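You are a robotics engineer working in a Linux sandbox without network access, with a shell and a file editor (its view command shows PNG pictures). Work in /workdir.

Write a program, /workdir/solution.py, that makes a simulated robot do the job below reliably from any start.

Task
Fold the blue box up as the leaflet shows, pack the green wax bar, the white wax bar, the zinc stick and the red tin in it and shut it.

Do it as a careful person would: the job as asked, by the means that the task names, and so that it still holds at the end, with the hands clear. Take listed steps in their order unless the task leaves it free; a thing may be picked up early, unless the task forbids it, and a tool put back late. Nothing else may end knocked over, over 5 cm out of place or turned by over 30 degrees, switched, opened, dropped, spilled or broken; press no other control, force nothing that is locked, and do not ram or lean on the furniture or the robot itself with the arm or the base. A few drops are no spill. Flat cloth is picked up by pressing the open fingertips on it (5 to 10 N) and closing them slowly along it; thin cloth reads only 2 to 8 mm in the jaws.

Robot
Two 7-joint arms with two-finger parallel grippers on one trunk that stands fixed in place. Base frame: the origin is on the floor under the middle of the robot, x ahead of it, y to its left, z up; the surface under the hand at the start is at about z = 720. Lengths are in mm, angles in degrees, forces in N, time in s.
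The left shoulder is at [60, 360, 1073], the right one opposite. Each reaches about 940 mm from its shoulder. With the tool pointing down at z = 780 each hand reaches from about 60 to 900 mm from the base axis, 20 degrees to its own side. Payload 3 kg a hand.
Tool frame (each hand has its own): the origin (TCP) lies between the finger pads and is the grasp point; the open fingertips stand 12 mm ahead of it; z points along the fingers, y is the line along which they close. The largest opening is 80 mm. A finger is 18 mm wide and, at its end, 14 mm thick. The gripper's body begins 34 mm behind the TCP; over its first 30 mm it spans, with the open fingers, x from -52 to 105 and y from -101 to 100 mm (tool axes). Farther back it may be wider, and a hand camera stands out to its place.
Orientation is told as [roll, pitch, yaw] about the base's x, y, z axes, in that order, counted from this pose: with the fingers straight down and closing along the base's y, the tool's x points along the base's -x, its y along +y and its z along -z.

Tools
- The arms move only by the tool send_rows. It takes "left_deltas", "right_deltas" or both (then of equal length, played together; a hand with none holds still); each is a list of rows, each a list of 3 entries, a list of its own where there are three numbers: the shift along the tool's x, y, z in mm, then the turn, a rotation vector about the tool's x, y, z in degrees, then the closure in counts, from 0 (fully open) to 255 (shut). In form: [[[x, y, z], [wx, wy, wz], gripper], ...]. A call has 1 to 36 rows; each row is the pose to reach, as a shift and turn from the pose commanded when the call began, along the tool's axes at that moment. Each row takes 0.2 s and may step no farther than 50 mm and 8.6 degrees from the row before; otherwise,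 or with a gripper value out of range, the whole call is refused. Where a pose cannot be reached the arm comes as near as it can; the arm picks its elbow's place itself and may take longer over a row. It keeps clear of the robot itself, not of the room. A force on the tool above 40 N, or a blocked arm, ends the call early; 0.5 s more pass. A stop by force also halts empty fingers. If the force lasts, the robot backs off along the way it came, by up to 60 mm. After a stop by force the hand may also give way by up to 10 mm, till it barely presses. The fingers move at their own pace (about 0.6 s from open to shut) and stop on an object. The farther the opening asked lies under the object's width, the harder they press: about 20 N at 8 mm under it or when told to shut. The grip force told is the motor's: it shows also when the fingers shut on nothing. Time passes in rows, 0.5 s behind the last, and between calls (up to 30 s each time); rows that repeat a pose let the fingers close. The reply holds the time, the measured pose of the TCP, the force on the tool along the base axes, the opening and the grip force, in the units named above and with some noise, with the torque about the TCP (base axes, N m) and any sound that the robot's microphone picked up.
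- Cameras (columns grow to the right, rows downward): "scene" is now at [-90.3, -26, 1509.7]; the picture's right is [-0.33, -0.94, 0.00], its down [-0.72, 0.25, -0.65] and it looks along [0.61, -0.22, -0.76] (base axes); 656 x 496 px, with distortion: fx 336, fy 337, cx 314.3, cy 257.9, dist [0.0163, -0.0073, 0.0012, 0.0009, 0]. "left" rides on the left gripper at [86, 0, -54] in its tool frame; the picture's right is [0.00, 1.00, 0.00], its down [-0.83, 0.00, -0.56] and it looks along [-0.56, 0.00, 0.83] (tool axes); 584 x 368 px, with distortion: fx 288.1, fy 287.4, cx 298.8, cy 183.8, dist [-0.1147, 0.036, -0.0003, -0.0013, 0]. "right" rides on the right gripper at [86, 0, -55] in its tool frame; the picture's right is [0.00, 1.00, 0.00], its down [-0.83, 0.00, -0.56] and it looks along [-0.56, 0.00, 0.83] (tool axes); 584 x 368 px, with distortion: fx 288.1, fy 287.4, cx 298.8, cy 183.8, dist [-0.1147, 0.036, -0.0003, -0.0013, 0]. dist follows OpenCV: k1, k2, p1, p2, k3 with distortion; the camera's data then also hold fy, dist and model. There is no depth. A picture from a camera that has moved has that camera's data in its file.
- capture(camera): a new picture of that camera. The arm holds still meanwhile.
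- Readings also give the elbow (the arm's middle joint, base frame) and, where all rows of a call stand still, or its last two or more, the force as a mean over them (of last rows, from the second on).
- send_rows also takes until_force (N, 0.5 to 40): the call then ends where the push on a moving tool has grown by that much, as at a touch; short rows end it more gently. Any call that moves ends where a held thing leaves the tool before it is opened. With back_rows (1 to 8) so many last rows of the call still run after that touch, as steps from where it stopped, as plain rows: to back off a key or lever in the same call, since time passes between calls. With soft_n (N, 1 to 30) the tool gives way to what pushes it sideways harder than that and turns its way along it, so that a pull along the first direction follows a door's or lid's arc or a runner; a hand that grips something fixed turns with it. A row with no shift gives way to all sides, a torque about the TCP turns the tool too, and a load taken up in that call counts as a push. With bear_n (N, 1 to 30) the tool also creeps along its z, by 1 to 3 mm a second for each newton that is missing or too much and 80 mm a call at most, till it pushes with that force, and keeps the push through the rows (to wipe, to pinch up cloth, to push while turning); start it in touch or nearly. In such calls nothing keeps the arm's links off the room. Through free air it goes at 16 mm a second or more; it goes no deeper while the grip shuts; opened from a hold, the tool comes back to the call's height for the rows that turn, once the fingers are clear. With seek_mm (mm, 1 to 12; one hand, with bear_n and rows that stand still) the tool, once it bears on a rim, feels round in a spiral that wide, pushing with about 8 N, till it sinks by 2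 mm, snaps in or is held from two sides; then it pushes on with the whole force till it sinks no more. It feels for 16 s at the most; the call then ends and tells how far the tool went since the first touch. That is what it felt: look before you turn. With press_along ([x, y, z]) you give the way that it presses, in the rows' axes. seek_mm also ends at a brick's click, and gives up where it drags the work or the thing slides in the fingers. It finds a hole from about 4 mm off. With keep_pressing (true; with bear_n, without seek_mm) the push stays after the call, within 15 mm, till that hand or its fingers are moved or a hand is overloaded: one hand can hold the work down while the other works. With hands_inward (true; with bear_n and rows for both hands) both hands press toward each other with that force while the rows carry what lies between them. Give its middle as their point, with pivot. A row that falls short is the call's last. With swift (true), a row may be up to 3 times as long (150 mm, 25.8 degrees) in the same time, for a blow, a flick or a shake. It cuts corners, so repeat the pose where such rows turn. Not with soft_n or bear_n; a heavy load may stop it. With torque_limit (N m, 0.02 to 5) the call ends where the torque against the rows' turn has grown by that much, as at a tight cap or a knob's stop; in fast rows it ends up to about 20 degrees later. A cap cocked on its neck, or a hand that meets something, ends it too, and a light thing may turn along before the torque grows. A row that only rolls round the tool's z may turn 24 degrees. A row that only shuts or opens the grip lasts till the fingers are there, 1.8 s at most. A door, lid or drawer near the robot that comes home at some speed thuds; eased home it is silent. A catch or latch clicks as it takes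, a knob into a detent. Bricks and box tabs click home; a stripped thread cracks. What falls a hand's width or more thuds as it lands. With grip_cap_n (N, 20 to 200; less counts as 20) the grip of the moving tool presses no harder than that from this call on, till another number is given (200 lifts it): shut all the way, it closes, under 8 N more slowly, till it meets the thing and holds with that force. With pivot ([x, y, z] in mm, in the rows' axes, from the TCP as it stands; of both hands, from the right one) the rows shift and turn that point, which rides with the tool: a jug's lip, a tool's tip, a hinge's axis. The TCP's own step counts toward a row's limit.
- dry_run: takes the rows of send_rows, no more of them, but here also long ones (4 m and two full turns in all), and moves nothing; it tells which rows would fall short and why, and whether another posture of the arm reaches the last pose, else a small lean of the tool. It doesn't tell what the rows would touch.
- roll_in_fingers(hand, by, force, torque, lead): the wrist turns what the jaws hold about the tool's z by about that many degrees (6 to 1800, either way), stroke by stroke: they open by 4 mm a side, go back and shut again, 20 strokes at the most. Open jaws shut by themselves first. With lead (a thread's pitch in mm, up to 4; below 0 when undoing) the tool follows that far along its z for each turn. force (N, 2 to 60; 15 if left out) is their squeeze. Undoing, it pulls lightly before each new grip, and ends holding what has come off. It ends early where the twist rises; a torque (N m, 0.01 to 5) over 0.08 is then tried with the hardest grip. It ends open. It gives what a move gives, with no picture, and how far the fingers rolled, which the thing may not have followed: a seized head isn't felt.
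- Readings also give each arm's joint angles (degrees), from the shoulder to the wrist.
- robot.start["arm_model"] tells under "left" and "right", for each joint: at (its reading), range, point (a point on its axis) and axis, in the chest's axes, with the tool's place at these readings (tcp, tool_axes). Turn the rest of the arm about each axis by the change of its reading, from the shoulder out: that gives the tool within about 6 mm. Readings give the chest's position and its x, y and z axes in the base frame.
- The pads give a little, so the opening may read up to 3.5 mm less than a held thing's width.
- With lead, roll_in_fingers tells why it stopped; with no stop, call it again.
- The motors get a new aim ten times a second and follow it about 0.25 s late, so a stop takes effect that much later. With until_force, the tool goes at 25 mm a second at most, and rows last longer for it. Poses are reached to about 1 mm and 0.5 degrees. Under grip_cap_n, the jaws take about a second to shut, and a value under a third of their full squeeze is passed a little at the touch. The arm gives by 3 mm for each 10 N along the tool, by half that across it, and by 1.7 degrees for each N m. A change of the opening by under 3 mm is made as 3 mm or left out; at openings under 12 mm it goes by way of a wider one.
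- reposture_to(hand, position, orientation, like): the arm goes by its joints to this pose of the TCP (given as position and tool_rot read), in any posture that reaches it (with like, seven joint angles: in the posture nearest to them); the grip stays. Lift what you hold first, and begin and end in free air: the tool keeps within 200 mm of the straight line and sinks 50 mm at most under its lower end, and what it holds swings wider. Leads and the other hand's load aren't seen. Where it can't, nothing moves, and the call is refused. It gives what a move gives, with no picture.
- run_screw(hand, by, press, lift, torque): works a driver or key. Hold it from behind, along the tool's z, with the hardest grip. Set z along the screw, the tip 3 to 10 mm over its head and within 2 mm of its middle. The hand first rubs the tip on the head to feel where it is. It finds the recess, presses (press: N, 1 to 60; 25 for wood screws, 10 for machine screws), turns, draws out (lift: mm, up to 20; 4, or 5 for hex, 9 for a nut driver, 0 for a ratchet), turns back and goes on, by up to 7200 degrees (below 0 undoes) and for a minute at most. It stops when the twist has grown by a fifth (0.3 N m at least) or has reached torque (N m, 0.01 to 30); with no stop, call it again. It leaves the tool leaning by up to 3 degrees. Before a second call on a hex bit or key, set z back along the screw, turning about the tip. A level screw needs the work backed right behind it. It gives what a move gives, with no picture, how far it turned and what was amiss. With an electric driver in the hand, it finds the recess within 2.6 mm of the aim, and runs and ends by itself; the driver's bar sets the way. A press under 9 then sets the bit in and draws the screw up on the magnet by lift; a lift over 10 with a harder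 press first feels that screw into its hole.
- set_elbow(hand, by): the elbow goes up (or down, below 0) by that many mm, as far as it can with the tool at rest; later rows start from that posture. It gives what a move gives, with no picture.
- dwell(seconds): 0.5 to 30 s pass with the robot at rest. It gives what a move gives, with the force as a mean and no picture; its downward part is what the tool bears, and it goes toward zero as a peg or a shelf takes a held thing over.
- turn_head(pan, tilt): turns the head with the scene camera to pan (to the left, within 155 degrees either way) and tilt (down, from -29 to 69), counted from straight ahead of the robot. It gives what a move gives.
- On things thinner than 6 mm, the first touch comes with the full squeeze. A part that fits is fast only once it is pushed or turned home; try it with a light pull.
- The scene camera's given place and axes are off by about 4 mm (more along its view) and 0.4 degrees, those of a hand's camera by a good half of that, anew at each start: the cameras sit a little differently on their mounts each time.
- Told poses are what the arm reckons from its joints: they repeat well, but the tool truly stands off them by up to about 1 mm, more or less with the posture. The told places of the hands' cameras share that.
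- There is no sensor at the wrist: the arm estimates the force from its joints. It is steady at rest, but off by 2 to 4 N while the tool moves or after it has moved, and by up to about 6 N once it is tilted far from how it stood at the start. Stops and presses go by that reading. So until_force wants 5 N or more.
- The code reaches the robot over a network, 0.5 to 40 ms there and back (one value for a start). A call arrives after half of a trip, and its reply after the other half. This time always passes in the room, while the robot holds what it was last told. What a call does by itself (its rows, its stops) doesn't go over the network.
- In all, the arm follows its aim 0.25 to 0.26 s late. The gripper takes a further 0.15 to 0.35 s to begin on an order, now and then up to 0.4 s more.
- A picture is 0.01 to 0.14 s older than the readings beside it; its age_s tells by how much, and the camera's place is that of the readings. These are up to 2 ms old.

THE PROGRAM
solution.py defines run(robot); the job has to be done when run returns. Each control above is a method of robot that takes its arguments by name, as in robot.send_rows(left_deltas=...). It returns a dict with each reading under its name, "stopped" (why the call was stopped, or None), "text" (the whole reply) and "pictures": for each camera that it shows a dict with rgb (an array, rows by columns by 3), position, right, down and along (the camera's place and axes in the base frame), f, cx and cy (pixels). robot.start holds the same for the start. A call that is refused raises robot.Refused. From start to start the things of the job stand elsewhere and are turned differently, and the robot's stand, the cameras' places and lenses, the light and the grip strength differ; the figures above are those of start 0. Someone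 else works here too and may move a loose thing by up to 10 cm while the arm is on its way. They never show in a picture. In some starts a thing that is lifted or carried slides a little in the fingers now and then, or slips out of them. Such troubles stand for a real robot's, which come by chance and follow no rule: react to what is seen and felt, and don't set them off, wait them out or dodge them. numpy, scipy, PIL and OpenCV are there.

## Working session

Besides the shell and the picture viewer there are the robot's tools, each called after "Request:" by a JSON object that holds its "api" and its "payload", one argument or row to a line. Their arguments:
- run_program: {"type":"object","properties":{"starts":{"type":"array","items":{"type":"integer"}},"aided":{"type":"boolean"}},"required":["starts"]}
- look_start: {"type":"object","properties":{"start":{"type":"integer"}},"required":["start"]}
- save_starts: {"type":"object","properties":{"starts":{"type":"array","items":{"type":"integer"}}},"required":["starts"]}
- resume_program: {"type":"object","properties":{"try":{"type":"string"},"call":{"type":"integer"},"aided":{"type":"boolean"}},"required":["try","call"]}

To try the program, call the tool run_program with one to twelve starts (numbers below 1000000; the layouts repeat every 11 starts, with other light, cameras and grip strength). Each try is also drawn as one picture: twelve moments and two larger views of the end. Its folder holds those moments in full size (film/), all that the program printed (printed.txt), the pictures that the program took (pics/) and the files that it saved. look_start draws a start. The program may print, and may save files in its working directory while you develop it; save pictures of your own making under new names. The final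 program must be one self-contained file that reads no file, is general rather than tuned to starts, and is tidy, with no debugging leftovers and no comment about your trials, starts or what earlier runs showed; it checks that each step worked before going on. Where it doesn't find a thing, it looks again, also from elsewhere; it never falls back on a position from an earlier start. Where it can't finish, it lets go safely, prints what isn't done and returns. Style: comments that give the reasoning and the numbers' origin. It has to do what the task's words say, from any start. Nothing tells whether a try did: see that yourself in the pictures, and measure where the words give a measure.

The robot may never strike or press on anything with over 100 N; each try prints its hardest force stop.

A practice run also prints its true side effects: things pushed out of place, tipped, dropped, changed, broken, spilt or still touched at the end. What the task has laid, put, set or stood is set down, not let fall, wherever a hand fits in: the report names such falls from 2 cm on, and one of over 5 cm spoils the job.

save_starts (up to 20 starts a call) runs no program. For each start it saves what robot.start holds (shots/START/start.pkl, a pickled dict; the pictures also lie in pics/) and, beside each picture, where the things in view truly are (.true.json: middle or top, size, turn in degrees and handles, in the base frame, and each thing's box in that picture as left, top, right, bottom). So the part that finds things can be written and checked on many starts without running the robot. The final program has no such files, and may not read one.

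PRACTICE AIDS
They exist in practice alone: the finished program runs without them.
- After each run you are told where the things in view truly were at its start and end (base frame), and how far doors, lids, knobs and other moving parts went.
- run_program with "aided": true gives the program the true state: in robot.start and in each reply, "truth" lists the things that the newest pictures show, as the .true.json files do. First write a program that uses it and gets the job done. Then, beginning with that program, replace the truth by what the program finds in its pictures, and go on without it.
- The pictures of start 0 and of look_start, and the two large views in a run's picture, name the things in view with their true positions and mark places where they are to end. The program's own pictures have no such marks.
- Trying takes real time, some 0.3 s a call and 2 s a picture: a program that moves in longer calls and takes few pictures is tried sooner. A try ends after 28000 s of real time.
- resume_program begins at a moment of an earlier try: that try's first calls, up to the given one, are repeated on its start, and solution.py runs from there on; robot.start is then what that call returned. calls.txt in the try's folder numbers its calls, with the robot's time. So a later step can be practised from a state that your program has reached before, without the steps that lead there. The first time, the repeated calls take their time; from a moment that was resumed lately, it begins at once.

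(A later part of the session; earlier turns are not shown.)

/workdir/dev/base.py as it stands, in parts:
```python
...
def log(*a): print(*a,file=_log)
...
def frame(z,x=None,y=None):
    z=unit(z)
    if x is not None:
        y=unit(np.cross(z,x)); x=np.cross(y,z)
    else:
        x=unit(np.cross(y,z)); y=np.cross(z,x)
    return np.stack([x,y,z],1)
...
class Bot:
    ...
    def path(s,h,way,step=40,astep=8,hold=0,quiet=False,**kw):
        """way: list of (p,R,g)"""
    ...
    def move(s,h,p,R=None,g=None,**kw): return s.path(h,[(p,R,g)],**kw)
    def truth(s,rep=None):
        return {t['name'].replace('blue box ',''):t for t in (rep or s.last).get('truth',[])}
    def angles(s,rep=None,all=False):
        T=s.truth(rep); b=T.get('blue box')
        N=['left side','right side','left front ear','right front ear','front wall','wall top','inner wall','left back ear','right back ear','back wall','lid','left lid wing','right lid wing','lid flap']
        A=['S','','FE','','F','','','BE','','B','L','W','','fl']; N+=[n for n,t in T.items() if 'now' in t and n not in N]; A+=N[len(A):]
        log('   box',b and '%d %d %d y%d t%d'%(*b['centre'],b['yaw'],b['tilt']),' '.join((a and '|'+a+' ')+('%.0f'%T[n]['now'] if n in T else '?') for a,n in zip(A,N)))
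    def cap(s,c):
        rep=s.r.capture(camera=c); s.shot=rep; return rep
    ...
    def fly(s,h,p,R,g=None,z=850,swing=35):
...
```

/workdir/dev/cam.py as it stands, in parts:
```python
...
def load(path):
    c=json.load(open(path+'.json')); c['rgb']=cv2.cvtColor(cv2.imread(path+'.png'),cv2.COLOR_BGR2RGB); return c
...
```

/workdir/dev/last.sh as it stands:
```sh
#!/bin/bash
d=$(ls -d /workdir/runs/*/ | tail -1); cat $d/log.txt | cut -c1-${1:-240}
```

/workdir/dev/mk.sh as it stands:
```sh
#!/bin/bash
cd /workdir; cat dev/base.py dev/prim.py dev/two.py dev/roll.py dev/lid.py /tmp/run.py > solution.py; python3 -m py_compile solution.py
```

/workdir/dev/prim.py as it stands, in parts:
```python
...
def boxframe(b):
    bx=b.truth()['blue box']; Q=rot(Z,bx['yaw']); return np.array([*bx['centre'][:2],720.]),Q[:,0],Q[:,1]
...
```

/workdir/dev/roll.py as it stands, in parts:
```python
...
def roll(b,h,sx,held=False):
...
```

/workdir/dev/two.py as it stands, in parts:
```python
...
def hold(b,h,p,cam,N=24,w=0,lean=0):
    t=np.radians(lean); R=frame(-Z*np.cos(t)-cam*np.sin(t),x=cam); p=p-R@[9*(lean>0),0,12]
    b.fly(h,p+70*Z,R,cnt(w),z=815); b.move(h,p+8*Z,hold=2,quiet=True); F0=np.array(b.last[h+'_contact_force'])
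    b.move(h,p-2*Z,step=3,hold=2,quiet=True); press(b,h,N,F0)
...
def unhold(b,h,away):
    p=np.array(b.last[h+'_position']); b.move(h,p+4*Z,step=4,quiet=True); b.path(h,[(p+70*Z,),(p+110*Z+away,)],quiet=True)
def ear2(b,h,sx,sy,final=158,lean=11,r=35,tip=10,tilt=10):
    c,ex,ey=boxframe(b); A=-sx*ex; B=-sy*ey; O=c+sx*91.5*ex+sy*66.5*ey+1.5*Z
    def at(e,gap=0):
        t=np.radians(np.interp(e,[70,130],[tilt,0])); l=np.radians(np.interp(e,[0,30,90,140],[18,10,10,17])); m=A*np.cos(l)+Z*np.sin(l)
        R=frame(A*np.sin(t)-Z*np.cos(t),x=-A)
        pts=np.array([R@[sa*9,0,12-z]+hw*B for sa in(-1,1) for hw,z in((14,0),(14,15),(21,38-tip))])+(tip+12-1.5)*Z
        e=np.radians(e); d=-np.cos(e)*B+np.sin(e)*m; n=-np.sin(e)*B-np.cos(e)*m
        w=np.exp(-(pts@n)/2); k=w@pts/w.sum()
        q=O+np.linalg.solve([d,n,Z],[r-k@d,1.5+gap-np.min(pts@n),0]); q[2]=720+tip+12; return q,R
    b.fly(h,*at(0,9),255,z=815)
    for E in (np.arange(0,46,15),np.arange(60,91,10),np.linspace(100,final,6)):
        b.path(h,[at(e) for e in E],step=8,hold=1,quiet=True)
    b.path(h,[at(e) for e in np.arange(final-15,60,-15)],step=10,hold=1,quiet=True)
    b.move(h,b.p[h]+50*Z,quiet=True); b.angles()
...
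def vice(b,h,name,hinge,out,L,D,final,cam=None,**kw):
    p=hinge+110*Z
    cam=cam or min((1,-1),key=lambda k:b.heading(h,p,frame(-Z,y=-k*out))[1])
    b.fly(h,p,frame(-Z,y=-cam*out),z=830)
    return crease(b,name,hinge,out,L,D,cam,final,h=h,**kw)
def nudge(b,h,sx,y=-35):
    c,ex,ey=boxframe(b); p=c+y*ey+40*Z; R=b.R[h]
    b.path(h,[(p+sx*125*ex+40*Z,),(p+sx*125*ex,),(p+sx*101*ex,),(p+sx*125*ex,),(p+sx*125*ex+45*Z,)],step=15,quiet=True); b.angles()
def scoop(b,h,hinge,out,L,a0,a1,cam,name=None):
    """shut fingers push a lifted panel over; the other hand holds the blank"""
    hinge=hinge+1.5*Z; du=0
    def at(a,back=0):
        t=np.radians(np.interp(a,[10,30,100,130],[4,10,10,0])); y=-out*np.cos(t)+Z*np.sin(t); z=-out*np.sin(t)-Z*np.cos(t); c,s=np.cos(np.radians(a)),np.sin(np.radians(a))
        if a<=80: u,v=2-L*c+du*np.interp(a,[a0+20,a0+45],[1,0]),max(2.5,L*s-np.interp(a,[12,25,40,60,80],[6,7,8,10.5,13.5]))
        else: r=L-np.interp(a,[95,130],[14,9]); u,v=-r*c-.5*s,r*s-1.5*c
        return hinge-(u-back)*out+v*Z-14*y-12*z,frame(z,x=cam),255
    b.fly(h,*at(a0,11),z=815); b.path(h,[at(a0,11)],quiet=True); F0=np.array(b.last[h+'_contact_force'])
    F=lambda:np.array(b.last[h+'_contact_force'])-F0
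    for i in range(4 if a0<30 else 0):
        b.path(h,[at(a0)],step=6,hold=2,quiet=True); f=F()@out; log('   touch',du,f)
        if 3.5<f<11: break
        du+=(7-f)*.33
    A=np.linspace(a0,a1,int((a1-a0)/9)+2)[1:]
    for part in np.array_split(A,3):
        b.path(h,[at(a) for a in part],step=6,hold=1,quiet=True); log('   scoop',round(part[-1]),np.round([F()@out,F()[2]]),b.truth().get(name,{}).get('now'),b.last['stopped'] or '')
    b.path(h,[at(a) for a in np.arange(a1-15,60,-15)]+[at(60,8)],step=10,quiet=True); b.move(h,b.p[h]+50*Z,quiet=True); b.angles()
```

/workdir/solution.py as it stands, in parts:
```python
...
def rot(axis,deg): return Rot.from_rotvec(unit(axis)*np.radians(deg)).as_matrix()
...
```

View /workdir/runs/043_start7/film.png

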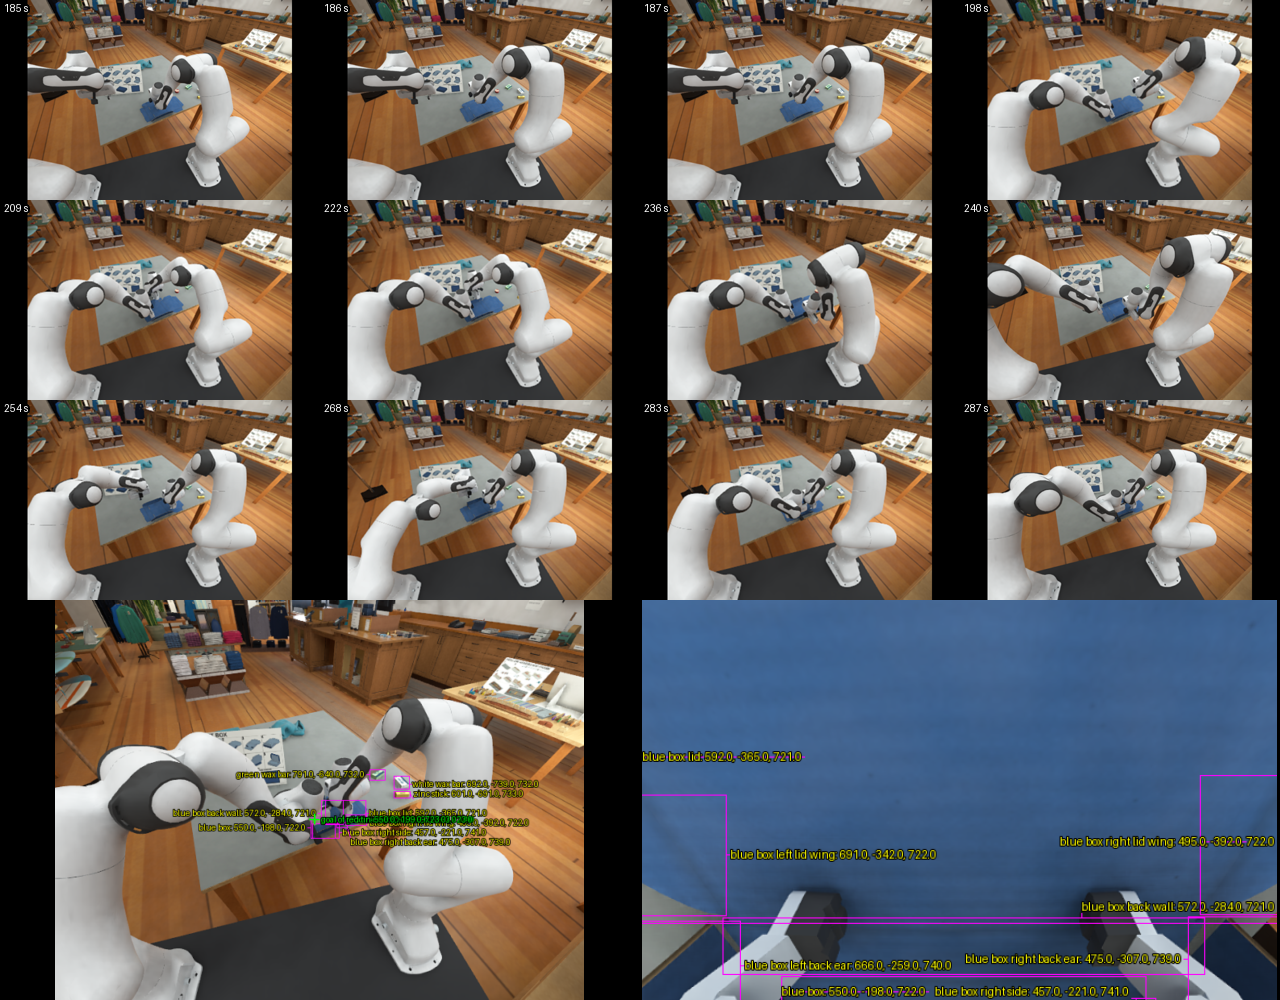

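```bash
cd /workdir && ls pics start0 start0/pics shots/7/pics && python3 -c "
import json
T=json.load(open('shots/7/pics/000_scene.true.json'))
print(type(T))
for t in (T if isinstance(T,list) else T.get('things',T)): print(json.dumps(t)[:420])
"; cat dev/chain.py | head -80
```

```text
pics:

shots/7/pics:
000_left.json
000_left.png
000_left.true.json
000_right.json
000_right.png
000_right.true.json
000_scene.json
000_scene.png
000_scene.true.json

start0:
pics

start0/pics:
000_left.json
000_left.png
000_right.json
000_right.png
000_scene.json
000_scene.png
<class 'dict'>
{"name": "blue box", "centre": [628.0, -283.0, 721.0], "size": [183.0, 138.0, 3.0], "yaw": -91.0, "tilt": 0, "foot_top_z": [720.0, 723.0], "box": [313, 239, 363, 270]}
{"name": "green wax bar", "centre": [508.0, -56.0, 732.0], "size": [75.0, 48.0, 24.0], "yaw": -62.0, "tilt": 0, "foot_top_z": [720.0, 744.0], "box": [276, 274, 300, 295]}
{"name": "blue box inside", "top": [629.0, -283.0, 723.0], "size": [156.0, 101.0], "yaw": -91.0}
{"name": "white wax bar", "centre": [599.0, 6.0, 732.0], "size": [75.0, 48.0, 24.0], "yaw": 4.0, "tilt": 0, "foot_top_z": [720.0, 744.0], "box": [261, 260, 277, 279]}
{"name": "zinc stick", "centre": [561.0, -484.0, 733.0], "size": [70.0, 27.0, 26.0], "yaw": 80.0, "tilt": 0, "foot_top_z": [720.0, 746.0], "box": [380, 250, 399, 260]}
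{"name": "red tin", "centre": [762.0, -463.0, 731.0], "size": [48.0, 48.0, 22.0], "yaw": 30.0, "tilt": 0, "foot_top_z": [720.0, 742.0], "box": [361, 221, 372, 231]}
{"name": "blue box left side", "centre": [630.0, -172.0, 721.0], "moves": "turns", "axis": [1.0, -0.02, 0.0], "pivot": [629.0, -192.0, 721.0], "now": 0.0, "shut_open": [90.0, 0.0], "box": [304, 246, 319, 271]}
{"name": "blue box left front ear", "centre": [540.0, -171.0, 721.0], "handles": [[521.0, -179.0, 721.0]], "moves": "turns", "axis": [0.02, 1.0, 0.0], "pivot": [564.0, -170.0, 721.0], "now": 0.0, "shut_open": [90.0, 0.0], "box": [311, 269, 322, 280]}
{"name": "blue box left back ear", "centre": [718.0, -174.0, 721.0], "handles": [[734.0, -182.0, 721.0]], "moves": "turns", "axis": [-0.02, -1.0, 0.0], "pivot": [695.0, -173.0, 721.0], "now": 0.0, "shut_open": [90.0, 0.0], "box": [303, 239, 312, 248]}
{"name": "blue box right front ear", "centre": [536.0, -393.0, 721.0], "handles": [[518.0, -388.0, 721.0]], "moves": "turns", "axis": [0.02, 1.0, 0.0], "pivot": [560.0, -394.0, 721.0], "now": 0.0, "shut_open": [90.0, 0.0], "box": [364, 260, 374, 271]}
{"name": "blue box inner wall", "centre": [494.0, -281.0, 721.0], "handles": [[483.0, -281.0, 721.0]], "moves": "turns", "axis": [0.02, 1.0, 0.0], "pivot": [513.0, -281.0, 721.0], "now": 0.0, "shut_open": [90.0, 0.0], "box": [323, 271, 369, 286]}
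{"name": "blue box left lid wing", "centre": [804.0, -185.0, 721.0], "handles": [[813.0, -176.0, 721.0]], "moves": "turns", "axis": [1.0, -0.02, 0.0], "pivot": [801.0, -199.0, 721.0], "now": 0.0, "shut_open": [90.0, 0.0], "box": [301, 222, 312, 238]}
{"name": "blue box wall top", "centre": [516.0, -281.0, 721.0], "moves": "turns", "axis": [0.02, 1.0, 0.0], "pivot": [520.0, -281.0, 721.0], "now": -0.0, "shut_open": [90.0, 0.0], "box": [323, 270, 367, 278]}
{"name": "blue box front wall", "centre": [539.0, -282.0, 721.0], "moves": "turns", "axis": [0.02, 1.0, 0.0], "pivot": [559.0, -282.0, 721.0], "now": -0.0, "shut_open": [90.0, 0.0], "box": [319, 262, 368, 277]}
{"name": "blue box right side", "centre": [626.0, -394.0, 721.0], "moves": "turns", "axis": [-1.0, 0.02, 0.0], "pivot": [626.0, -375.0, 721.0], "now": 0.0, "shut_open": [90.0, 0.0], "box": [353, 238, 373, 262]}
{"name": "blue box back wall", "centre": [716.0, -285.0, 721.0], "moves": "turns", "axis": [-0.02, -1.0, 0.0], "pivot": [697.0, -284.0, 721.0], "now": -0.0, "shut_open": [90.0, 0.0], "box": [311, 233, 353, 245]}
import numpy as np, cv2
# 2D quasi-static chain, batch B. u inward, v up; hinge F at origin. keys: (u,v,t,w) of outer pad tip, t = lean outward
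def fingers(k):
    u,v,t,w=k.T; t=np.radians(t); y=np.stack([np.cos(t),np.sin(t)],-1)[:,None]; z=np.stack([np.sin(t),-np.cos(t)],-1)[:,None]
    prof=np.array([[0,-46],[0,0],[14,0],[14,-15],[25,-32],[25,-46]],float); o=np.stack([u,v],-1)[:,None]
    A=o-prof[None,:,:1]*y+prof[None,:,1:]*z; Bf=o+(w[:,None,None]+prof[None,:,:1])*y+prof[None,:,1:]*z
    P=o+(w[:,None,None]/2+np.array([[-101.],[101]]))*y-46*z
    return np.concatenate([A,Bf,P],1)
SEG=np.array([[0,1],[1,2],[2,3],[3,4],[6,7],[7,8],[8,9],[9,10],[12,13]]); COR=[1,2,7,8]
def run(keys,rest,mx=None,du=0,dv=0,mu=.75,L=(39,7,37),stop=True,ds=.08,hard=.4,out=None):
    du,dv,mu=np.broadcast_arrays(np.atleast_1d(du),dv,mu); B=len(du); k=4.4*57.3; L=np.array(L,float)
    q=np.tile(np.radians(rest),(B,1)); qp=q.copy(); My=np.radians(13.3+np.abs(np.degrees(qp))*.4/.6)
    qx=qp/.6+.232
    if mx is not None: My=np.tile(np.radians(np.maximum(13.3,.4*np.array(mx)+8)),(B,1))
    ft=np.zeros((B,3*9+12)); keys=np.array(keys,float); off=np.stack([du,dv,0*du,0*du],1); res=[]; Xo=fingers(keys[0]+off); ar=np.arange(3); kc=15.; dq=np.zeros((B,5)); hd=np.zeros((B,2)); qm=q.copy()
    for a,b in zip(keys[:-1],keys[1:]):
        n=int(max(np.abs(b-a).max()/ds,30)); Fm=np.zeros(B)
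        for s in range(1,n+1):
            X=fingers(a+(b-a)*s/n+off); dX=X-Xo; Xo=X; X=X+hd[:,None]
            A=np.cumsum(q,1); D=np.stack([-np.cos(A),np.sin(A)],-1); V=np.concatenate([np.zeros((B,1,2)),np.cumsum(D*L[:,None],1)],1)
            p=np.repeat(V[:,1:],9,1); i0=np.tile(SEG[:,0],3); i1=np.tile(SEG[:,1],3); s0=X[:,i0]; e=X[:,i1]-s0
            t=((p-s0)*e).sum(-1)/(e*e).sum(-1); ok1=(t>0)&(t<1); t=t[...,None]; c1=s0+t*e; d1=p-c1; m1=dX[:,i0]*(1-t)+dX[:,i1]*t
            l2=np.repeat(ar,4); cc=np.tile(COR,3); c=X[:,cc]; t=np.clip(((c-V[:,l2])*D[:,l2]).sum(-1),0,L[l2])[...,None]; p2=V[:,l2]+t*D[:,l2]
            P=np.concatenate([p,p2],1); d=np.concatenate([d1,p2-c],1); m=np.concatenate([m1,dX[:,cc]],1); link=np.concatenate([np.repeat(ar,9),l2])
            r=np.linalg.norm(d,axis=-1)+1e-9; N=d/r[...,None]; T=np.stack([-N[...,1],N[...,0]],-1)
            fn=np.maximum(0,1.5-r)*kc*3*np.concatenate([ok1,np.ones((B,12))],1); act=fn>0
            rel=P[:,:,None]-V[:,None,:3]; J=np.stack([rel[...,1],-rel[...,0]],-1)*(ar<=link[:,None])[None,:,:,None]
            Jn=np.concatenate([(J*N[:,:,None]).sum(-1),-N],2); Jt=np.concatenate([(J*T[:,:,None]).sum(-1),-T],2)
            ft=np.clip(ft+kc*((m*T).sum(-1)-(Jt*dq[:,None]).sum(-1)),-mu[:,None]*fn,mu[:,None]*fn)
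            qx=np.maximum(qx,q); qp=.6*(qx-.232); k=(150+hard*57.3*(qx-.232))*np.array([1,1,.95])/(qx-qp)
            R=(Jn*fn[...,None]+Jt*ft[...,None]).sum(1)-np.concatenate([k*(q-qp),hd*3],1); K=np.diag([700,700,700,3.5,3.5])+kc*(3*np.einsum('bc,bci,bcj->bij',1.*(r<1.7),Jn,Jn)+np.einsum('bc,bci,bcj->bij',1.*act,Jt,Jt))
            if stop: R[:,0]-=np.maximum(0,q[:,0]-np.pi/2)*15*57.3; K[:,0,0]+=900*(q[:,0]>1.5)
            for j in (1,2,3):
                Jv=np.pad(-(V[:,j,None,0]-V[:,:3,0])*(ar<j),((0,0),(0,2))); R+=20*np.maximum(0,-V[:,j,1:])*Jv; K+=20*(V[:,j,1]<.15)[:,None,None]*Jv[:,:,None]*Jv[:,None]
            dq=np.linalg.solve(K,R[...,None])[...,0]; dq/=np.maximum(1,np.abs(dq[:,:3]).max(1,keepdims=True)/.004); q=q+dq[:,:3]; hd=hd+dq[:,3:]; qm=np.maximum(qm,q)
            Fv=(N*fn[...,None]+T*ft[...,None]).sum(1); Fm=np.maximum(Fm,3*np.linalg.norm(hd,axis=1))
        res.append((np.degrees(q),Fv,Fm,V,X))
        if out is None: print(b,'|',' | '.join('%3.0f %3.0f %3.0f f%2.0f'%(*np.degrees(q[i]),Fm[i]) for i in range(min(B,7))),'F',np.round(-3*hd[0]),'lo %.0f'%(X[0,:,1].min()+1.5))
    print('max',np.round(np.degrees(qm[0])),'rest',np.round(np.degrees(qp[0])))
    return res
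def draw(res,name='/tmp/ch.png',i=0):
    T=[]
    for q,F,Fm,V,X in res:
        im=np.full((230,300,3),255,np.uint8); f=lambda P:np.int32(np.round(P*[1.6,-1.6]+[180,215]))
        cv2.line(im,(0,217),(300,217),(0,0,0)); cv2.polylines(im,[f(np.vstack([[[100,0]],V[i]]))],False,(200,60,0),4)
        for a in (X[i,:6],X[i,6:12],X[i,12:]): cv2.polylines(im,[f(a)],True,(0,0,200))
        T.append(im)
    T+=[T[0]*0+255]*(-len(T)%4); cv2.imwrite(name,np.vstack([np.hstack(T[j:j+4]) for j in range(0,len(T),4)]))
```

```bash
cd /workdir && cat > /tmp/run.py <<'EOF'
def run(robot):
  try:
    b=Bot(robot); h='right'
    b.cap('scene'); c,ex,ey=boxframe(b); out=-ex; hinge=c+91.5*out+35*ey+1.5*Z; L=39; cam=ey; name='left side'
    def at(a,back=0):
        t=np.radians(np.interp(a,[10,30,100,130],[4,10,10,0])); y=-out*np.cos(t)+Z*np.sin(t); z=-out*np.sin(t)-Z*np.cos(t); c,s=np.cos(np.radians(a)),np.sin(np.radians(a))
        if a<=80: u,v=2-L*c,max(2.5,L*s-np.interp(a,[12,25,40,60,80],[6,7,8,10.5,13.5]))
        else: r=L-np.interp(a,[95,130],[14,9]); u,v=-r*c-.5*s,r*s-1.5*c
        return hinge-(u-back)*out+v*Z-14*y-12*z,frame(z,x=cam),255
    b.fly(h,*at(55,11),z=815); b.path(h,[at(55,11)],quiet=True); F0=np.array(b.last[h+'_contact_force'])
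    F=lambda:np.array(b.last[h+'_contact_force'])-F0
    for a1,dw in ((150,0),(150,10),(165,0),(165,10),(175,0),(185,0)):
        b.path(h,[at(a) for a in np.linspace(60,a1,11)],step=6,hold=1,quiet=True); m=b.truth()[name]['now']; f=np.round([F()@out,F()[2]])
        if dw: b.last=robot.dwell(seconds=dw)
        m2=b.truth()[name]['now']; f2=np.round([F()@out,F()[2]])
        b.path(h,[at(a) for a in np.arange(a1-15,55,-15)]+[at(55,8)],step=10,quiet=True,hold=2)
        log(a1,dw,m,f,m2,f2,'rest',b.truth()[name]['now']); b.angles()
  except Halt: pass
EOF
dev/mk.sh
```

```text
(no output)
```

Request:
{"api": "resume_program", "payload": {
  "try": "043_start7",
  "call": 127,
  "aided": true
}}

```text
start 7: the program ran to its end; ended at 302 s after 19 calls; force stops 0; side effects: kit box front is still touched; picture: runs/044_start7/film.png
truly, at the start (base frame, mm): blue box middle [628.0, -283.0, 721.0], turned -91.0 degrees; green wax bar middle [508.0, -56.0, 732.0], turned -62.0 degrees; blue box inside top [629.0, -283.0, 723.0], turned -91.0 degrees; white wax bar middle [599.0, 6.0, 732.0], turned 4.0 degrees; zinc stick middle [561.0, -484.0, 733.0], turned 80.0 degrees; red tin middle [762.0, -463.0, 731.0], turned 30.0 degrees; blue box left side middle [630.0, -172.0, 721.0], turned to 0.0 degrees (shut 90.0, open 0.0); blue box left front ear middle [540.0, -171.0, 721.0], turned to 0.0 degrees (shut 90.0, open 0.0); blue box left back ear middle [718.0, -174.0, 721.0], turned to 0.0 degrees (shut 90.0, open 0.0); blue box right front ear middle [536.0, -393.0, 721.0], turned to 0.0 degrees (shut 90.0, open 0.0); blue box inner wall middle [494.0, -281.0, 721.0], turned to 0.0 degrees (shut 90.0, open 0.0); blue box left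 lid wing middle [804.0, -185.0, 721.0], turned to 0.0 degrees (shut 90.0, open 0.0); blue box wall top middle [516.0, -281.0, 721.0], turned to -0.0 degrees (shut 90.0, open 0.0); blue box front wall middle [539.0, -282.0, 721.0], turned to -0.0 degrees (shut 90.0, open 0.0); blue box right side middle [626.0, -394.0, 721.0], turned to 0.0 degrees (shut 90.0, open 0.0); blue box back wall middle [716.0, -285.0, 721.0], turned to -0.0 degrees (shut 90.0, open 0.0)
truly, at the end (base frame, mm): blue box middle [548.0, -198.0, 722.0], turned -166.0 degrees; green wax bar middle [791.0, -640.0, 732.0], turned -62.0 degrees; blue box inside top [548.0, -200.0, 723.0], turned -166.0 degrees; red tin middle [753.0, -478.0, 731.0], turned 52.0 degrees; blue box front wall middle [526.0, -112.0, 721.0], turned to -0.0 degrees (shut 90.0, open 0.0); blue box wall top middle [521.0, -90.0, 721.0], turned to 0.2 degrees (shut 90.0, open 0.0); blue box inner wall middle [515.0, -68.0, 722.0], turned to -0.0 degrees (shut 90.0, open 0.0); blue box left side middle [637.0, -176.0, 741.0], turned to 87.3 degrees (shut 90.0, open 0.0); blue box left back ear middle [662.0, -260.0, 741.0], turned to -10.2 degrees (shut 90.0, open 0.0); blue box right front ear middle [431.0, -135.0, 740.0], turned to -9.8 degrees (shut 90.0, open 0.0); blue box left front ear middle [620.0, -88.0, 741.0], turned to -9.9 degrees (shut 90.0, open 0.0); blue box right side middle [457.0, -221.0, 741.0], turned to 83.0 degrees (shut 90.0, open 0.0); blue box left lid wing middle [689.0, -343.0, 722.0], turned to 0.0 degrees (shut 90.0, open 0.0); blue box back wall middle [569.0, -285.0, 722.0], turned to -0.0 degrees (shut 90.0, open 0.0); blue box lid middle [590.0, -366.0, 722.0], turned to 0.1 degrees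 (shut 90.0, open 0.0); blue box right back ear middle [474.0, -307.0, 740.0], turned to -9.8 degrees (shut 90.0, open 0.0)
truly, parts that move: blue box left side turns from 90 (shut) to 0 (open) degrees: 0 at the start, 0 to 147 on the way, 87.3 at the end; blue box left front ear turns from 90 (shut) to 0 (open) degrees: 0 at the start, -23.8 to 0.2 on the way, -9.9 at the end; blue box left back ear turns from 90 (shut) to 0 (open) degrees: 0 at the start, -24.3 to 0.4 on the way, -10.2 at the end; blue box right front ear turns from 90 (shut) to 0 (open) degrees: 0 at the start, -17.3 to 0 on the way, -9.8 at the end; blue box inner wall turns from 90 (shut) to 0 (open) degrees: 0 at the start, 0 to 0 on the way, -0 at the end; blue box left lid wing turns from 90 (shut) to 0 (open) degrees: 0 at the start, 0 to 0 on the way, 0 at the end; blue box wall top turns from 90 (shut) to 0 (open) degrees: -0 at the start, -0 to 0.2 on the way, 0.2 at the end; blue box front wall turns from 90 (shut) to 0 (open) degrees: -0 at the start, -0 to 1 on the way, -0 at the end
```

```bash
cd /workdir && dev/last.sh
```

```text
fly right [ 692. -196.  815.] 2.6s [  6.  43.  10.  93.  -9.  55. -85.] [-0.1 -0.1 -0.3] 
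150 0 137.2 [5. 4.] 137.2 [5. 4.] rest 74.6
   box 548 -198 722 y-166 t0 |S 75 83 |FE -1 -10 |F -0 0 -0 |BE -1 ? |B -0 |L 0 |W ? 0 |fl ?
150 10 137.3 [4. 5.] 138.8 [3. 5.] rest 81.9
   box 548 -198 722 y-166 t0 |S 82 83 |FE -1 -10 |F -0 0 -0 |BE -1 ? |B -0 |L 0 |W ? 0 |fl ?
165 0 140.2 [ 3. 15.] 140.2 [ 3. 15.] rest 82.3
   box 548 -198 722 y-166 t0 |S 82 83 |FE -1 -10 |F -0 0 -0 |BE -1 ? |B -0 |L 0 |W ? 0 |fl ?
165 10 140.1 [ 5. 14.] 146.4 [ 3. 11.] rest 87.1
   box 548 -198 722 y-166 t0 |S 87 83 |FE -10 -10 |F -0 0 -0 |BE -10 ? |B -0 |L 0 |W ? 0 |fl ?
175 0 144.8 [-2. 22.] 144.8 [-2. 22.] rest 87.1
   box 548 -198 722 y-166 t0 |S 87 83 |FE -9 -10 |F -0 0 -0 |BE -10 ? |B -0 |L 0 |W ? 0 |fl ?
185 0 147.0 [-7. 31.] 147.0 [-7. 31.] rest 87.3
   box 548 -198 722 y-166 t0 |S 87 83 |FE -10 -10 |F -0 0 -0 |BE -10 ? |B -0 |L 0 |W ? 0 |fl ?
```

```bash
cd /workdir && sed -i 's/((150,0),(150,10),(165,0),(165,10),(175,0),(185,0))/((150,3),(150,6),(150,30),(150,30),(170,30))/' /tmp/run.py && dev/mk.sh
```

```text
(no output)
```

Request:
{"api": "resume_program", "payload": {
  "try": "043_start7",
  "call": 127,
  "aided": true
}}

```text
start 7: the program ran to its end; ended at 374 s after 20 calls; force stops 0; side effects: kit box front is still touched; picture: runs/045_start7/film.png
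truly, at the start (base frame, mm): blue box middle [628.0, -283.0, 721.0], turned -91.0 degrees; green wax bar middle [508.0, -56.0, 732.0], turned -62.0 degrees; blue box inside top [629.0, -283.0, 723.0], turned -91.0 degrees; white wax bar middle [599.0, 6.0, 732.0], turned 4.0 degrees; zinc stick middle [561.0, -484.0, 733.0], turned 80.0 degrees; red tin middle [762.0, -463.0, 731.0], turned 30.0 degrees; blue box left side middle [630.0, -172.0, 721.0], turned to 0.0 degrees (shut 90.0, open 0.0); blue box left front ear middle [540.0, -171.0, 721.0], turned to 0.0 degrees (shut 90.0, open 0.0); blue box left back ear middle [718.0, -174.0, 721.0], turned to 0.0 degrees (shut 90.0, open 0.0); blue box right front ear middle [536.0, -393.0, 721.0], turned to 0.0 degrees (shut 90.0, open 0.0); blue box inner wall middle [494.0, -281.0, 721.0], turned to 0.0 degrees (shut 90.0, open 0.0); blue box left lid wing middle [804.0, -185.0, 721.0], turned to 0.0 degrees (shut 90.0, open 0.0); blue box wall top middle [516.0, -281.0, 721.0], turned to -0.0 degrees (shut 90.0, open 0.0); blue box front wall middle [539.0, -282.0, 721.0], turned to -0.0 degrees (shut 90.0, open 0.0); blue box right side middle [626.0, -394.0, 721.0], turned to 0.0 degrees (shut 90.0, open 0.0); blue box back wall middle [716.0, -285.0, 721.0], turned to -0.0 degrees (shut 90.0, open 0.0)
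truly, at the end (base frame, mm): blue box middle [547.0, -199.0, 722.0], turned -166.0 degrees; green wax bar middle [791.0, -640.0, 732.0], turned -62.0 degrees; blue box inside top [548.0, -200.0, 723.0], turned -166.0 degrees; red tin middle [753.0, -478.0, 731.0], turned 52.0 degrees; blue box front wall middle [526.0, -112.0, 721.0], turned to -0.0 degrees (shut 90.0, open 0.0); blue box wall top middle [521.0, -90.0, 721.0], turned to 0.2 degrees (shut 90.0, open 0.0); blue box inner wall middle [515.0, -68.0, 722.0], turned to -0.0 degrees (shut 90.0, open 0.0); blue box left side middle [636.0, -177.0, 741.0], turned to 89.9 degrees (shut 90.0, open 0.0); blue box left back ear middle [664.0, -259.0, 741.0], turned to -19.7 degrees (shut 90.0, open 0.0); blue box right front ear middle [431.0, -135.0, 740.0], turned to -9.8 degrees (shut 90.0, open 0.0); blue box left front ear middle [623.0, -89.0, 741.0], turned to -19.3 degrees (shut 90.0, open 0.0); blue box right side middle [456.0, -221.0, 741.0], turned to 83.0 degrees (shut 90.0, open 0.0); blue box left lid wing middle [688.0, -344.0, 722.0], turned to 0.0 degrees (shut 90.0, open 0.0); blue box back wall middle [569.0, -285.0, 722.0], turned to -0.0 degrees (shut 90.0, open 0.0); blue box lid middle [589.0, -366.0, 722.0], turned to 0.1 degrees (shut 90.0, open 0.0); blue box right back ear middle [474.0, -307.0, 740.0], turned to -9.8 degrees (shut 90.0, open 0.0)
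truly, parts that move: blue box left side turns from 90 (shut) to 0 (open) degrees: 0 at the start, 0 to 150.7 on the way, 89.9 at the end; blue box left front ear turns from 90 (shut) to 0 (open) degrees: 0 at the start, -38.8 to 0 on the way, -19.3 at the end; blue box left back ear turns from 90 (shut) to 0 (open) degrees: 0 at the start, -39.5 to 0 on the way, -19.7 at the end; blue box right front ear turns from 90 (shut) to 0 (open) degrees: 0 at the start, -9.8 to 0 on the way, -9.8 at the end; blue box inner wall turns from 90 (shut) to 0 (open) degrees: 0 at the start, 0 to 0 on the way, -0 at the end; blue box left lid wing turns from 90 (shut) to 0 (open) degrees: 0 at the start, 0 to 0 on the way, 0 at the end; blue box wall top turns from 90 (shut) to 0 (open) degrees: -0 at the start, -0 to 0.2 on the way, 0.2 at the end; blue box front wall turns from 90 (shut) to 0 (open) degrees: -0 at the start, -0 to -0 on the way, -0 at the end
```

```bash
cd /workdir && dev/last.sh | grep -v box
```

```text
fly right [ 692. -196.  815.] 2.6s [  6.  43.  10.  93.  -9.  55. -85.] [-0.1 -0.1 -0.3] 
150 3 137.2 [5. 4.] 138.7 [4. 4.] rest 79.5
150 6 137.3 [6. 4.] 138.7 [5. 4.] rest 81.7
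150 30 136.7 [3. 4.] 137.8 [2. 4.] rest 81.7
150 30 136.9 [4. 4.] 137.8 [3. 4.] rest 81.7
170 30 140.7 [ 2. 18.] 150.7 [-1. 12.] rest 89.9
```

```bash
cd /workdir && python3 - <<'EOF'
s=open('dev/two.py').read()
s=s.replace("def scoop(b,h,hinge,out,L,a0,a1,cam,name=None):","def scoop(b,h,hinge,out,L,a0,a1,cam,name=None,dwell=9):")
s=s.replace("    b.path(h,[at(a) for a in np.arange(a1-15,60,-15)]+[at(60,8)]","    b.last=b.r.dwell(seconds=dwell); log('   dwell',b.truth().get(name,{}).get('now'))\n    b.path(h,[at(a) for a in np.arange(a1-15,60,-15)]+[at(60,8)]")
open('dev/two.py','w').write(s)
EOF
cat > /tmp/run.py <<'EOF'
def run(robot):
  try:
    b=Bot(robot)
    b.cap('scene'); c,ex,ey=boxframe(b)
    b.fly('right',c+200*ey+130*Z,b.R['right'])
    hold(b,'left',c-95*ey+3*Z,-ey,N=22,w=40,lean=12)
    for sx,n in ((-1,'left side'),(1,'right side')):
        c,ex,ey=boxframe(b); scoop(b,'right',c+sx*91.5*ex+35*ey,sx*ex,39,min(60,b.truth().get(n,{'now':70})['now']),166,ey,n)
    unhold(b,'left',-100*ey)
    b.cap('scene'); c,ex,ey=boxframe(b)
    hold(b,'right',c+125*ey+3*Z,ey,N=20,w=80)
    for sx in (-1,1): ear2(b,'left',sx,-1)
    unhold(b,'right',100*ey)
    b.cap('scene'); c,ex,ey=boxframe(b)
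    if not vice(b,'left','inner wall',c-110.5*ey,-ey,42,33,122,cam=-1,names=['front wall','wall top','inner wall'],first=49,then=[]): return
    b.move('left',c-170*ey+110*Z,quiet=True)
    b.cap('scene'); roll(b,'left',1)
    b.cap('scene'); b.angles()
  except Halt: pass
EOF
dev/mk.sh
```

```text
(no output)
```

Request:
{"api": "resume_program", "payload": {
  "try": "041_start7",
  "call": 94,
  "aided": true
}}

```text
start 7: the program ran to its end; ended at 388 s after 113 calls; force stops 1, the hardest at 40 N; side effects: none; picture: runs/046_start7/film.png
truly, at the start (base frame, mm): blue box middle [628.0, -283.0, 721.0], turned -91.0 degrees; green wax bar middle [508.0, -56.0, 732.0], turned -62.0 degrees; blue box inside top [629.0, -283.0, 723.0], turned -91.0 degrees; white wax bar middle [599.0, 6.0, 732.0], turned 4.0 degrees; zinc stick middle [561.0, -484.0, 733.0], turned 80.0 degrees; red tin middle [762.0, -463.0, 731.0], turned 30.0 degrees; blue box left side middle [630.0, -172.0, 721.0], turned to 0.0 degrees (shut 90.0, open 0.0); blue box left front ear middle [540.0, -171.0, 721.0], turned to 0.0 degrees (shut 90.0, open 0.0); blue box left back ear middle [718.0, -174.0, 721.0], turned to 0.0 degrees (shut 90.0, open 0.0); blue box right front ear middle [536.0, -393.0, 721.0], turned to 0.0 degrees (shut 90.0, open 0.0); blue box inner wall middle [494.0, -281.0, 721.0], turned to 0.0 degrees (shut 90.0, open 0.0); blue box left lid wing middle [804.0, -185.0, 721.0], turned to 0.0 degrees (shut 90.0, open 0.0); blue box wall top middle [516.0, -281.0, 721.0], turned to -0.0 degrees (shut 90.0, open 0.0); blue box front wall middle [539.0, -282.0, 721.0], turned to -0.0 degrees (shut 90.0, open 0.0); blue box right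 side middle [626.0, -394.0, 721.0], turned to 0.0 degrees (shut 90.0, open 0.0); blue box back wall middle [716.0, -285.0, 721.0], turned to -0.0 degrees (shut 90.0, open 0.0)
truly, at the end (base frame, mm): blue box middle [578.0, -240.0, 722.0], turned -166.0 degrees; green wax bar middle [791.0, -640.0, 732.0], turned -62.0 degrees; blue box inside top [578.0, -242.0, 723.0], turned -166.0 degrees; white wax bar middle [692.0, -739.0, 732.0], turned 4.0 degrees; zinc stick middle [601.0, -691.0, 733.0], turned 80.0 degrees; blue box left front ear middle [630.0, -155.0, 745.0], turned to 79.4 degrees (shut 90.0, open 0.0); blue box front wall middle [556.0, -154.0, 722.0], turned to 0.0 degrees (shut 90.0, open 0.0); blue box wall top middle [551.0, -132.0, 722.0], turned to 7.9 degrees (shut 90.0, open 0.0); blue box right front ear middle [483.0, -177.0, 741.0], turned to 37.2 degrees (shut 90.0, open 0.0); blue box lid middle [620.0, -408.0, 721.0], turned to -0.0 degrees (shut 90.0, open 0.0); blue box inner wall middle [545.0, -111.0, 725.0], turned to -1.1 degrees (shut 90.0, open 0.0); blue box back wall middle [599.0, -327.0, 722.0], turned to 0.0 degrees (shut 90.0, open 0.0); blue box right side middle [489.0, -263.0, 741.0], turned to 91.1 degrees (shut 90.0, open 0.0); blue box left side middle [670.0, -217.0, 741.0], turned to 79.4 degrees (shut 90.0, open 0.0); blue box left back ear middle [695.0, -302.0, 740.0], turned to -8.8 degrees (shut 90.0, open 0.0); blue box right back ear middle [501.0, -348.0, 741.0], turned to -25.6 degrees (shut 90.0, open 0.0)
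truly, parts that move: blue box left side turns from 90 (shut) to 0 (open) degrees: 0 at the start, 0 to 146.1 on the way, 79.4 at the end; blue box left front ear turns from 90 (shut) to 0 (open) degrees: 0 at the start, -22.8 to 155.6 on the way, 79.4 at the end; blue box left back ear turns from 90 (shut) to 0 (open) degrees: 0 at the start, -23.2 to 0.4 on the way, -8.8 at the end; blue box right front ear turns from 90 (shut) to 0 (open) degrees: 0 at the start, -52.5 to 65.8 on the way, 37.2 at the end; blue box inner wall turns from 90 (shut) to 0 (open) degrees: 0 at the start, -1.4 to 14.9 on the way, -1.1 at the end; blue box left lid wing turns from 90 (shut) to 0 (open) degrees: 0 at the start, 0 to 0.1 on the way, 0.1 at the end; blue box wall top turns from 90 (shut) to 0 (open) degrees: -0 at the start, -0 to 26.6 on the way, 7.9 at the end; blue box front wall turns from 90 (shut) to 0 (open) degrees: -0 at the start, -4.3 to 1.9 on the way, 0 at the end
```

```bash
cd /workdir && dev/last.sh 150
```

```text
fly right [ 600. -390.  850.] 2.0s [-40.  22.  31. 139. -30.   6. -88.] [-0.1 -0.2  0. ] 
fly left [ 525. -111.  815.] 2.4s [ 24.  40.  21. 109. -14.  25. -23.] [-0.  -0.3 -0.3] 
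hold left [-1.9  1.2 20.7]
   box 549 -198 722 y-165 t0 |S 16 78 |FE 0 -8 |F -0 0 -0 |BE ? ? |B ? |L 0 |W ? 0 |fl 0
fly right [ 706. -192.  815.] 2.1s [  4.  43.  12.  93. -11.  50. -84.] [-0.9  0.3  0.2] 
   touch 0 0.5296499238910907
   touch 2.13521552511594 3.1963484993041806
   touch 3.3904205203455606 4.214038134613753
   scoop 69 [7. 3.] 59.0 
   scoop 122 [2. 0.] 112.5 
   scoop 166 [ 1. 17.] 139.8 
   dwell 146.1
   box 547 -198 722 y-166 t0 |S 86 78 |FE -8 -8 |F -0 0 -0 |BE -9 -8 |B -0 |L ? |W ? ? |fl ?
fly right [ 424. -265.  815.] 3.4s [ -8.  10.  10. 161. -53.  -0. -48.] [ 0.7 -0.5 -0.2] 
   scoop 95 [ 2. -1.] 98.5 
   scoop 131 [2. 0.] 129.9 
   scoop 166 [14. 21.] 145.5 
   dwell 152.7
   box 549 -197 722 y-165 t0 |S 86 91 |FE -8 -25 |F -0 0 -0 |BE ? -26 |B -0 |L ? |W ? 0 |fl ?
fly right [ 580. -318.  815.] 2.3s [-20.  24.  22. 132. -20.  27. -86.] [ 0.   0.4 -0.1] 
hold right [-2.   0.4 17.8]
   box 548 -197 722 y-165 t0 |S 86 91 |FE -8 -25 |F -0 0 -0 |BE -9 ? |B -0 |L 0 |W ? ? |fl ?
fly left [634. -50. 815.] 3.0s [  22.   51.   15.   80.   -5.   57. -129.] [-0.8 -0.  -0.1] 
   box 548 -197 722 y-165 t0 |S 79 91 |FE 80 -25 |F 0 0 -0 |BE -9 ? |B -0 |L 0 |W ? ? |fl ?
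fly left [ 400. -112.  815.] 5.8s [ 51.  29.   4. 121. -24.  29.  90.] [-0.6 -0.1  0.4] 
   box 575 -233 722 y-166 t0 |S 79 91 |FE 80 37 |F 0 1 0 |BE -9 ? |B -0 |L 0 |W ? ? |fl ?
fly left [ 548. -126.  830.] 1.3s [ 36.  42.  10.  93. -10.  45.  64.] [-0.1 -0.2  0.5] 
inner wall D 33
s1      t324 in (-43.7 2.0) out (39.3 9.8) tilt 5.4 w 69.4/63.1 gf 20 F 8 -2 26 [0.0, 6.7, 6.4] D29.1 [577.0, -237.0] -166.0 
s1      t326 in (-43.7 1.8) out (36.9 17.9) tilt 11.3 w 68.2/63.1 gf 16 F 7 -2 27 [0.0, 12.3, 12.4] D29.1 [577.0, -237.0] -166.0 
s1      t329 in (-43.8 1.6) out (33.2 25.5) tilt 17.3 w 66.6/63.1 gf 10 F 5 2 24 [1.6, 18.6, 14.9] D29.1 [577.0, -237.0] -166.0 
s1      t331 in (-43.7 1.8) out (29.4 31.1) tilt 21.8 w 64.8/63.1 gf 4 F 6 1 28 [1.9, 26.6, 14.9] D29.1 [577.0, -237.0] -166.0 
   rest [0.1, 7.5, -1.1]
fly right [ 587. -277.  815.] 1.3s [-36.  32.  40. 128.  -9.  30. -96.] [ 0.6  0.4 -0.2] 
hold right [-1.   1.2 23.8]
   box 577 -239 721 y-166 t0 |S 79 91 |FE 79 ? |F 0 8 -1 |BE -9 -26 |B 0 |L 0 |W ? ? |fl ?
fly left [534. -68. 815.] 1.7s [ 19.  38.  23. 109. -21.  34.  68.] [-0.2 -0.1  0.5] 
[-95.   2.   4.   0.] [ 1. -3.  0.] 0.0 
   box 577 -239 721 y-166 t0 |S 79 91 |FE 79 37 |F -0 7 -1 |BE -9 -26 |B 0 |L ? |W ? ? |fl ?
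[-94.   2.   4.   0.] [ 1. -4.  0.] 0.0 
   box 577 -239 721 y-166 t0 |S 79 91 |FE 79 37 |F -0 6 -1 |BE -9 -26 |B 0 |L ? |W ? ? |fl ?
[-92.   2.   4.   0.] [ 2. -6.  0.] 0.0 
   box 577 -239 721 y-166 t0 |S 79 91 |FE 79 37 |F -0 6 -1 |BE -9 -26 |B 0 |L ? |W ? ? |fl ?
[-85.  16.  10.   0.] [  1. -12.   2.] 0.0 
   box 577 -239 721 y-166 t0 |S 79 91 |FE 79 37 |F 0 19 7 |BE -9 -26 |B 0 |L ? |W ? ? |fl ?
[-52.  16.  10.   0.] [-0. -0. -0.] 0.0 
   box 579 -242 721 y-166 t0 |S 79 91 |FE 79 37 |F -0 8 -1 |BE -9 -26 |B 0 |L ? |W ? ? |fl ?
[-59.  21.  25.   0.] [ 1. -1.  0.] 0.0 
   box 579 -242 721 y-166 t0 |S 79 91 |FE 79 37 |F -0 8 -1 |BE -9 -26 |B 0 |L ? |W ? ? |fl ?
[-51.  32.  25.   0.] [-0. -0.  0.] 0.0 
   box 579 -242 721 y-166 t0 |S 79 91 |FE 79 37 |F -0 8 -1 |BE -9 -26 |B 0 |L ? |W ? ? |fl ?
[-36.  44.  25.   0.] [-0.  0.  1.] 0.0 
   box 578 -241 721 y-166 t0 |S 79 91 |FE 79 37 |F -0 8 -1 |BE -9 -26 |B 0 |L ? |W ? ? |fl ?
[-18.  50.  26.   0.] [-0.  0.  0.] 0.0 
   box 578 -241 721 y-166 t0 |S 79 91 |FE 79 37 |F -0 8 -1 |BE -9 -26 |B 0 |L ? |W ? ? |fl ?
[-41.  29.  37.  32.] [-2.  0.  0.] 31.6 
   box 578 -241 721 y-166 t0 |S 79 91 |FE 79 37 |F -0 8 -1 |BE -9 -26 |B 0 |L ? |W ? ? |fl ?
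[-5 30 37 30] [-1. -0. -0.] 31.6 
   box 578 -241 721 y-166 t0 |S 79 91 |FE 79 37 |F -0 8 -1 |BE -9 -26 |B 0 |L ? |W ? ? |fl ?
[-3 29 24 27] [-0. -0.  0.] 26.4 
   box 578 -241 721 y-166 t0 |S 79 91 |FE 79 37 |F -0 8 -1 |BE -9 -26 |B 0 |L ? |W ? ? |fl ?
[-2. 27. 10. 24.] [-1. -0. -0.] 23.6 
   box 578 -240 722 y-166 t0 |S 79 91 |FE 79 37 |F 0 8 -1 |BE -9 ? |B 0 |L -0 |W ? ? |fl ?
[-2 24  0 21] [2. 0. 1.] 20.4 
   box 578 -240 722 y-166 t0 |S 79 91 |FE 79 37 |F 0 8 -1 |BE -9 ? |B 0 |L -0 |W ? ? |fl ?
[-2 20  0 17] [-0.  1. -0.] 16.4 
   box 578 -240 722 y-166 t0 |S 79 91 |FE 79 37 |F 0 8 -1 |BE -9 ? |B 0 |L -0 |W ? ? |fl ?
[-2 17  0 14] [ 1.  0. -1.] 13.6 
   box 578 -240 722 y-166 t0 |S 79 91 |FE 79 37 |F 0 8 -1 |BE -9 ? |B 0 |L -0 |W ? ? |fl ?
t384.7 left [ 561.  -175.   748.5] err [-0. -0.  0.] 0.2 F [0.5, 0.4, 0.0] w 0.0 
   box 578 -240 722 y-166 t0 |S 79 91 |FE 79 37 |F 0 8 -1 |BE -9 ? |B 0 |L -0 |W ? ? |fl ?
26.9
t386.5 left [ 561.  -175.   748.5] err [-0. -0.  0.] 0.2 F [0.4, 0.4, 0.0] w 26.0 
   box 578 -240 722 y-166 t0 |S 79 91 |FE 79 37 |F 0 8 -1 |BE -9 ? |B 0 |L -0 |W ? ? |fl ?
t387.6 left [ 561.  -175.   838.5] err [-0.3  0.1  0.1] 0.2 F [0.6, 0.1, 0.5] w 26.0 
   box 578 -240 722 y-166 t0 |S 79 91 |FE 79 37 |F 0 8 -1 |BE -9 ? |B 0 |L -0 |W ? ? |fl ?
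   box 578 -240 722 y-166 t0 |S 79 91 |FE 79 37 |F 0 8 -1 |BE -9 ? |B 0 |L -0 |W ? ? |fl ?
```

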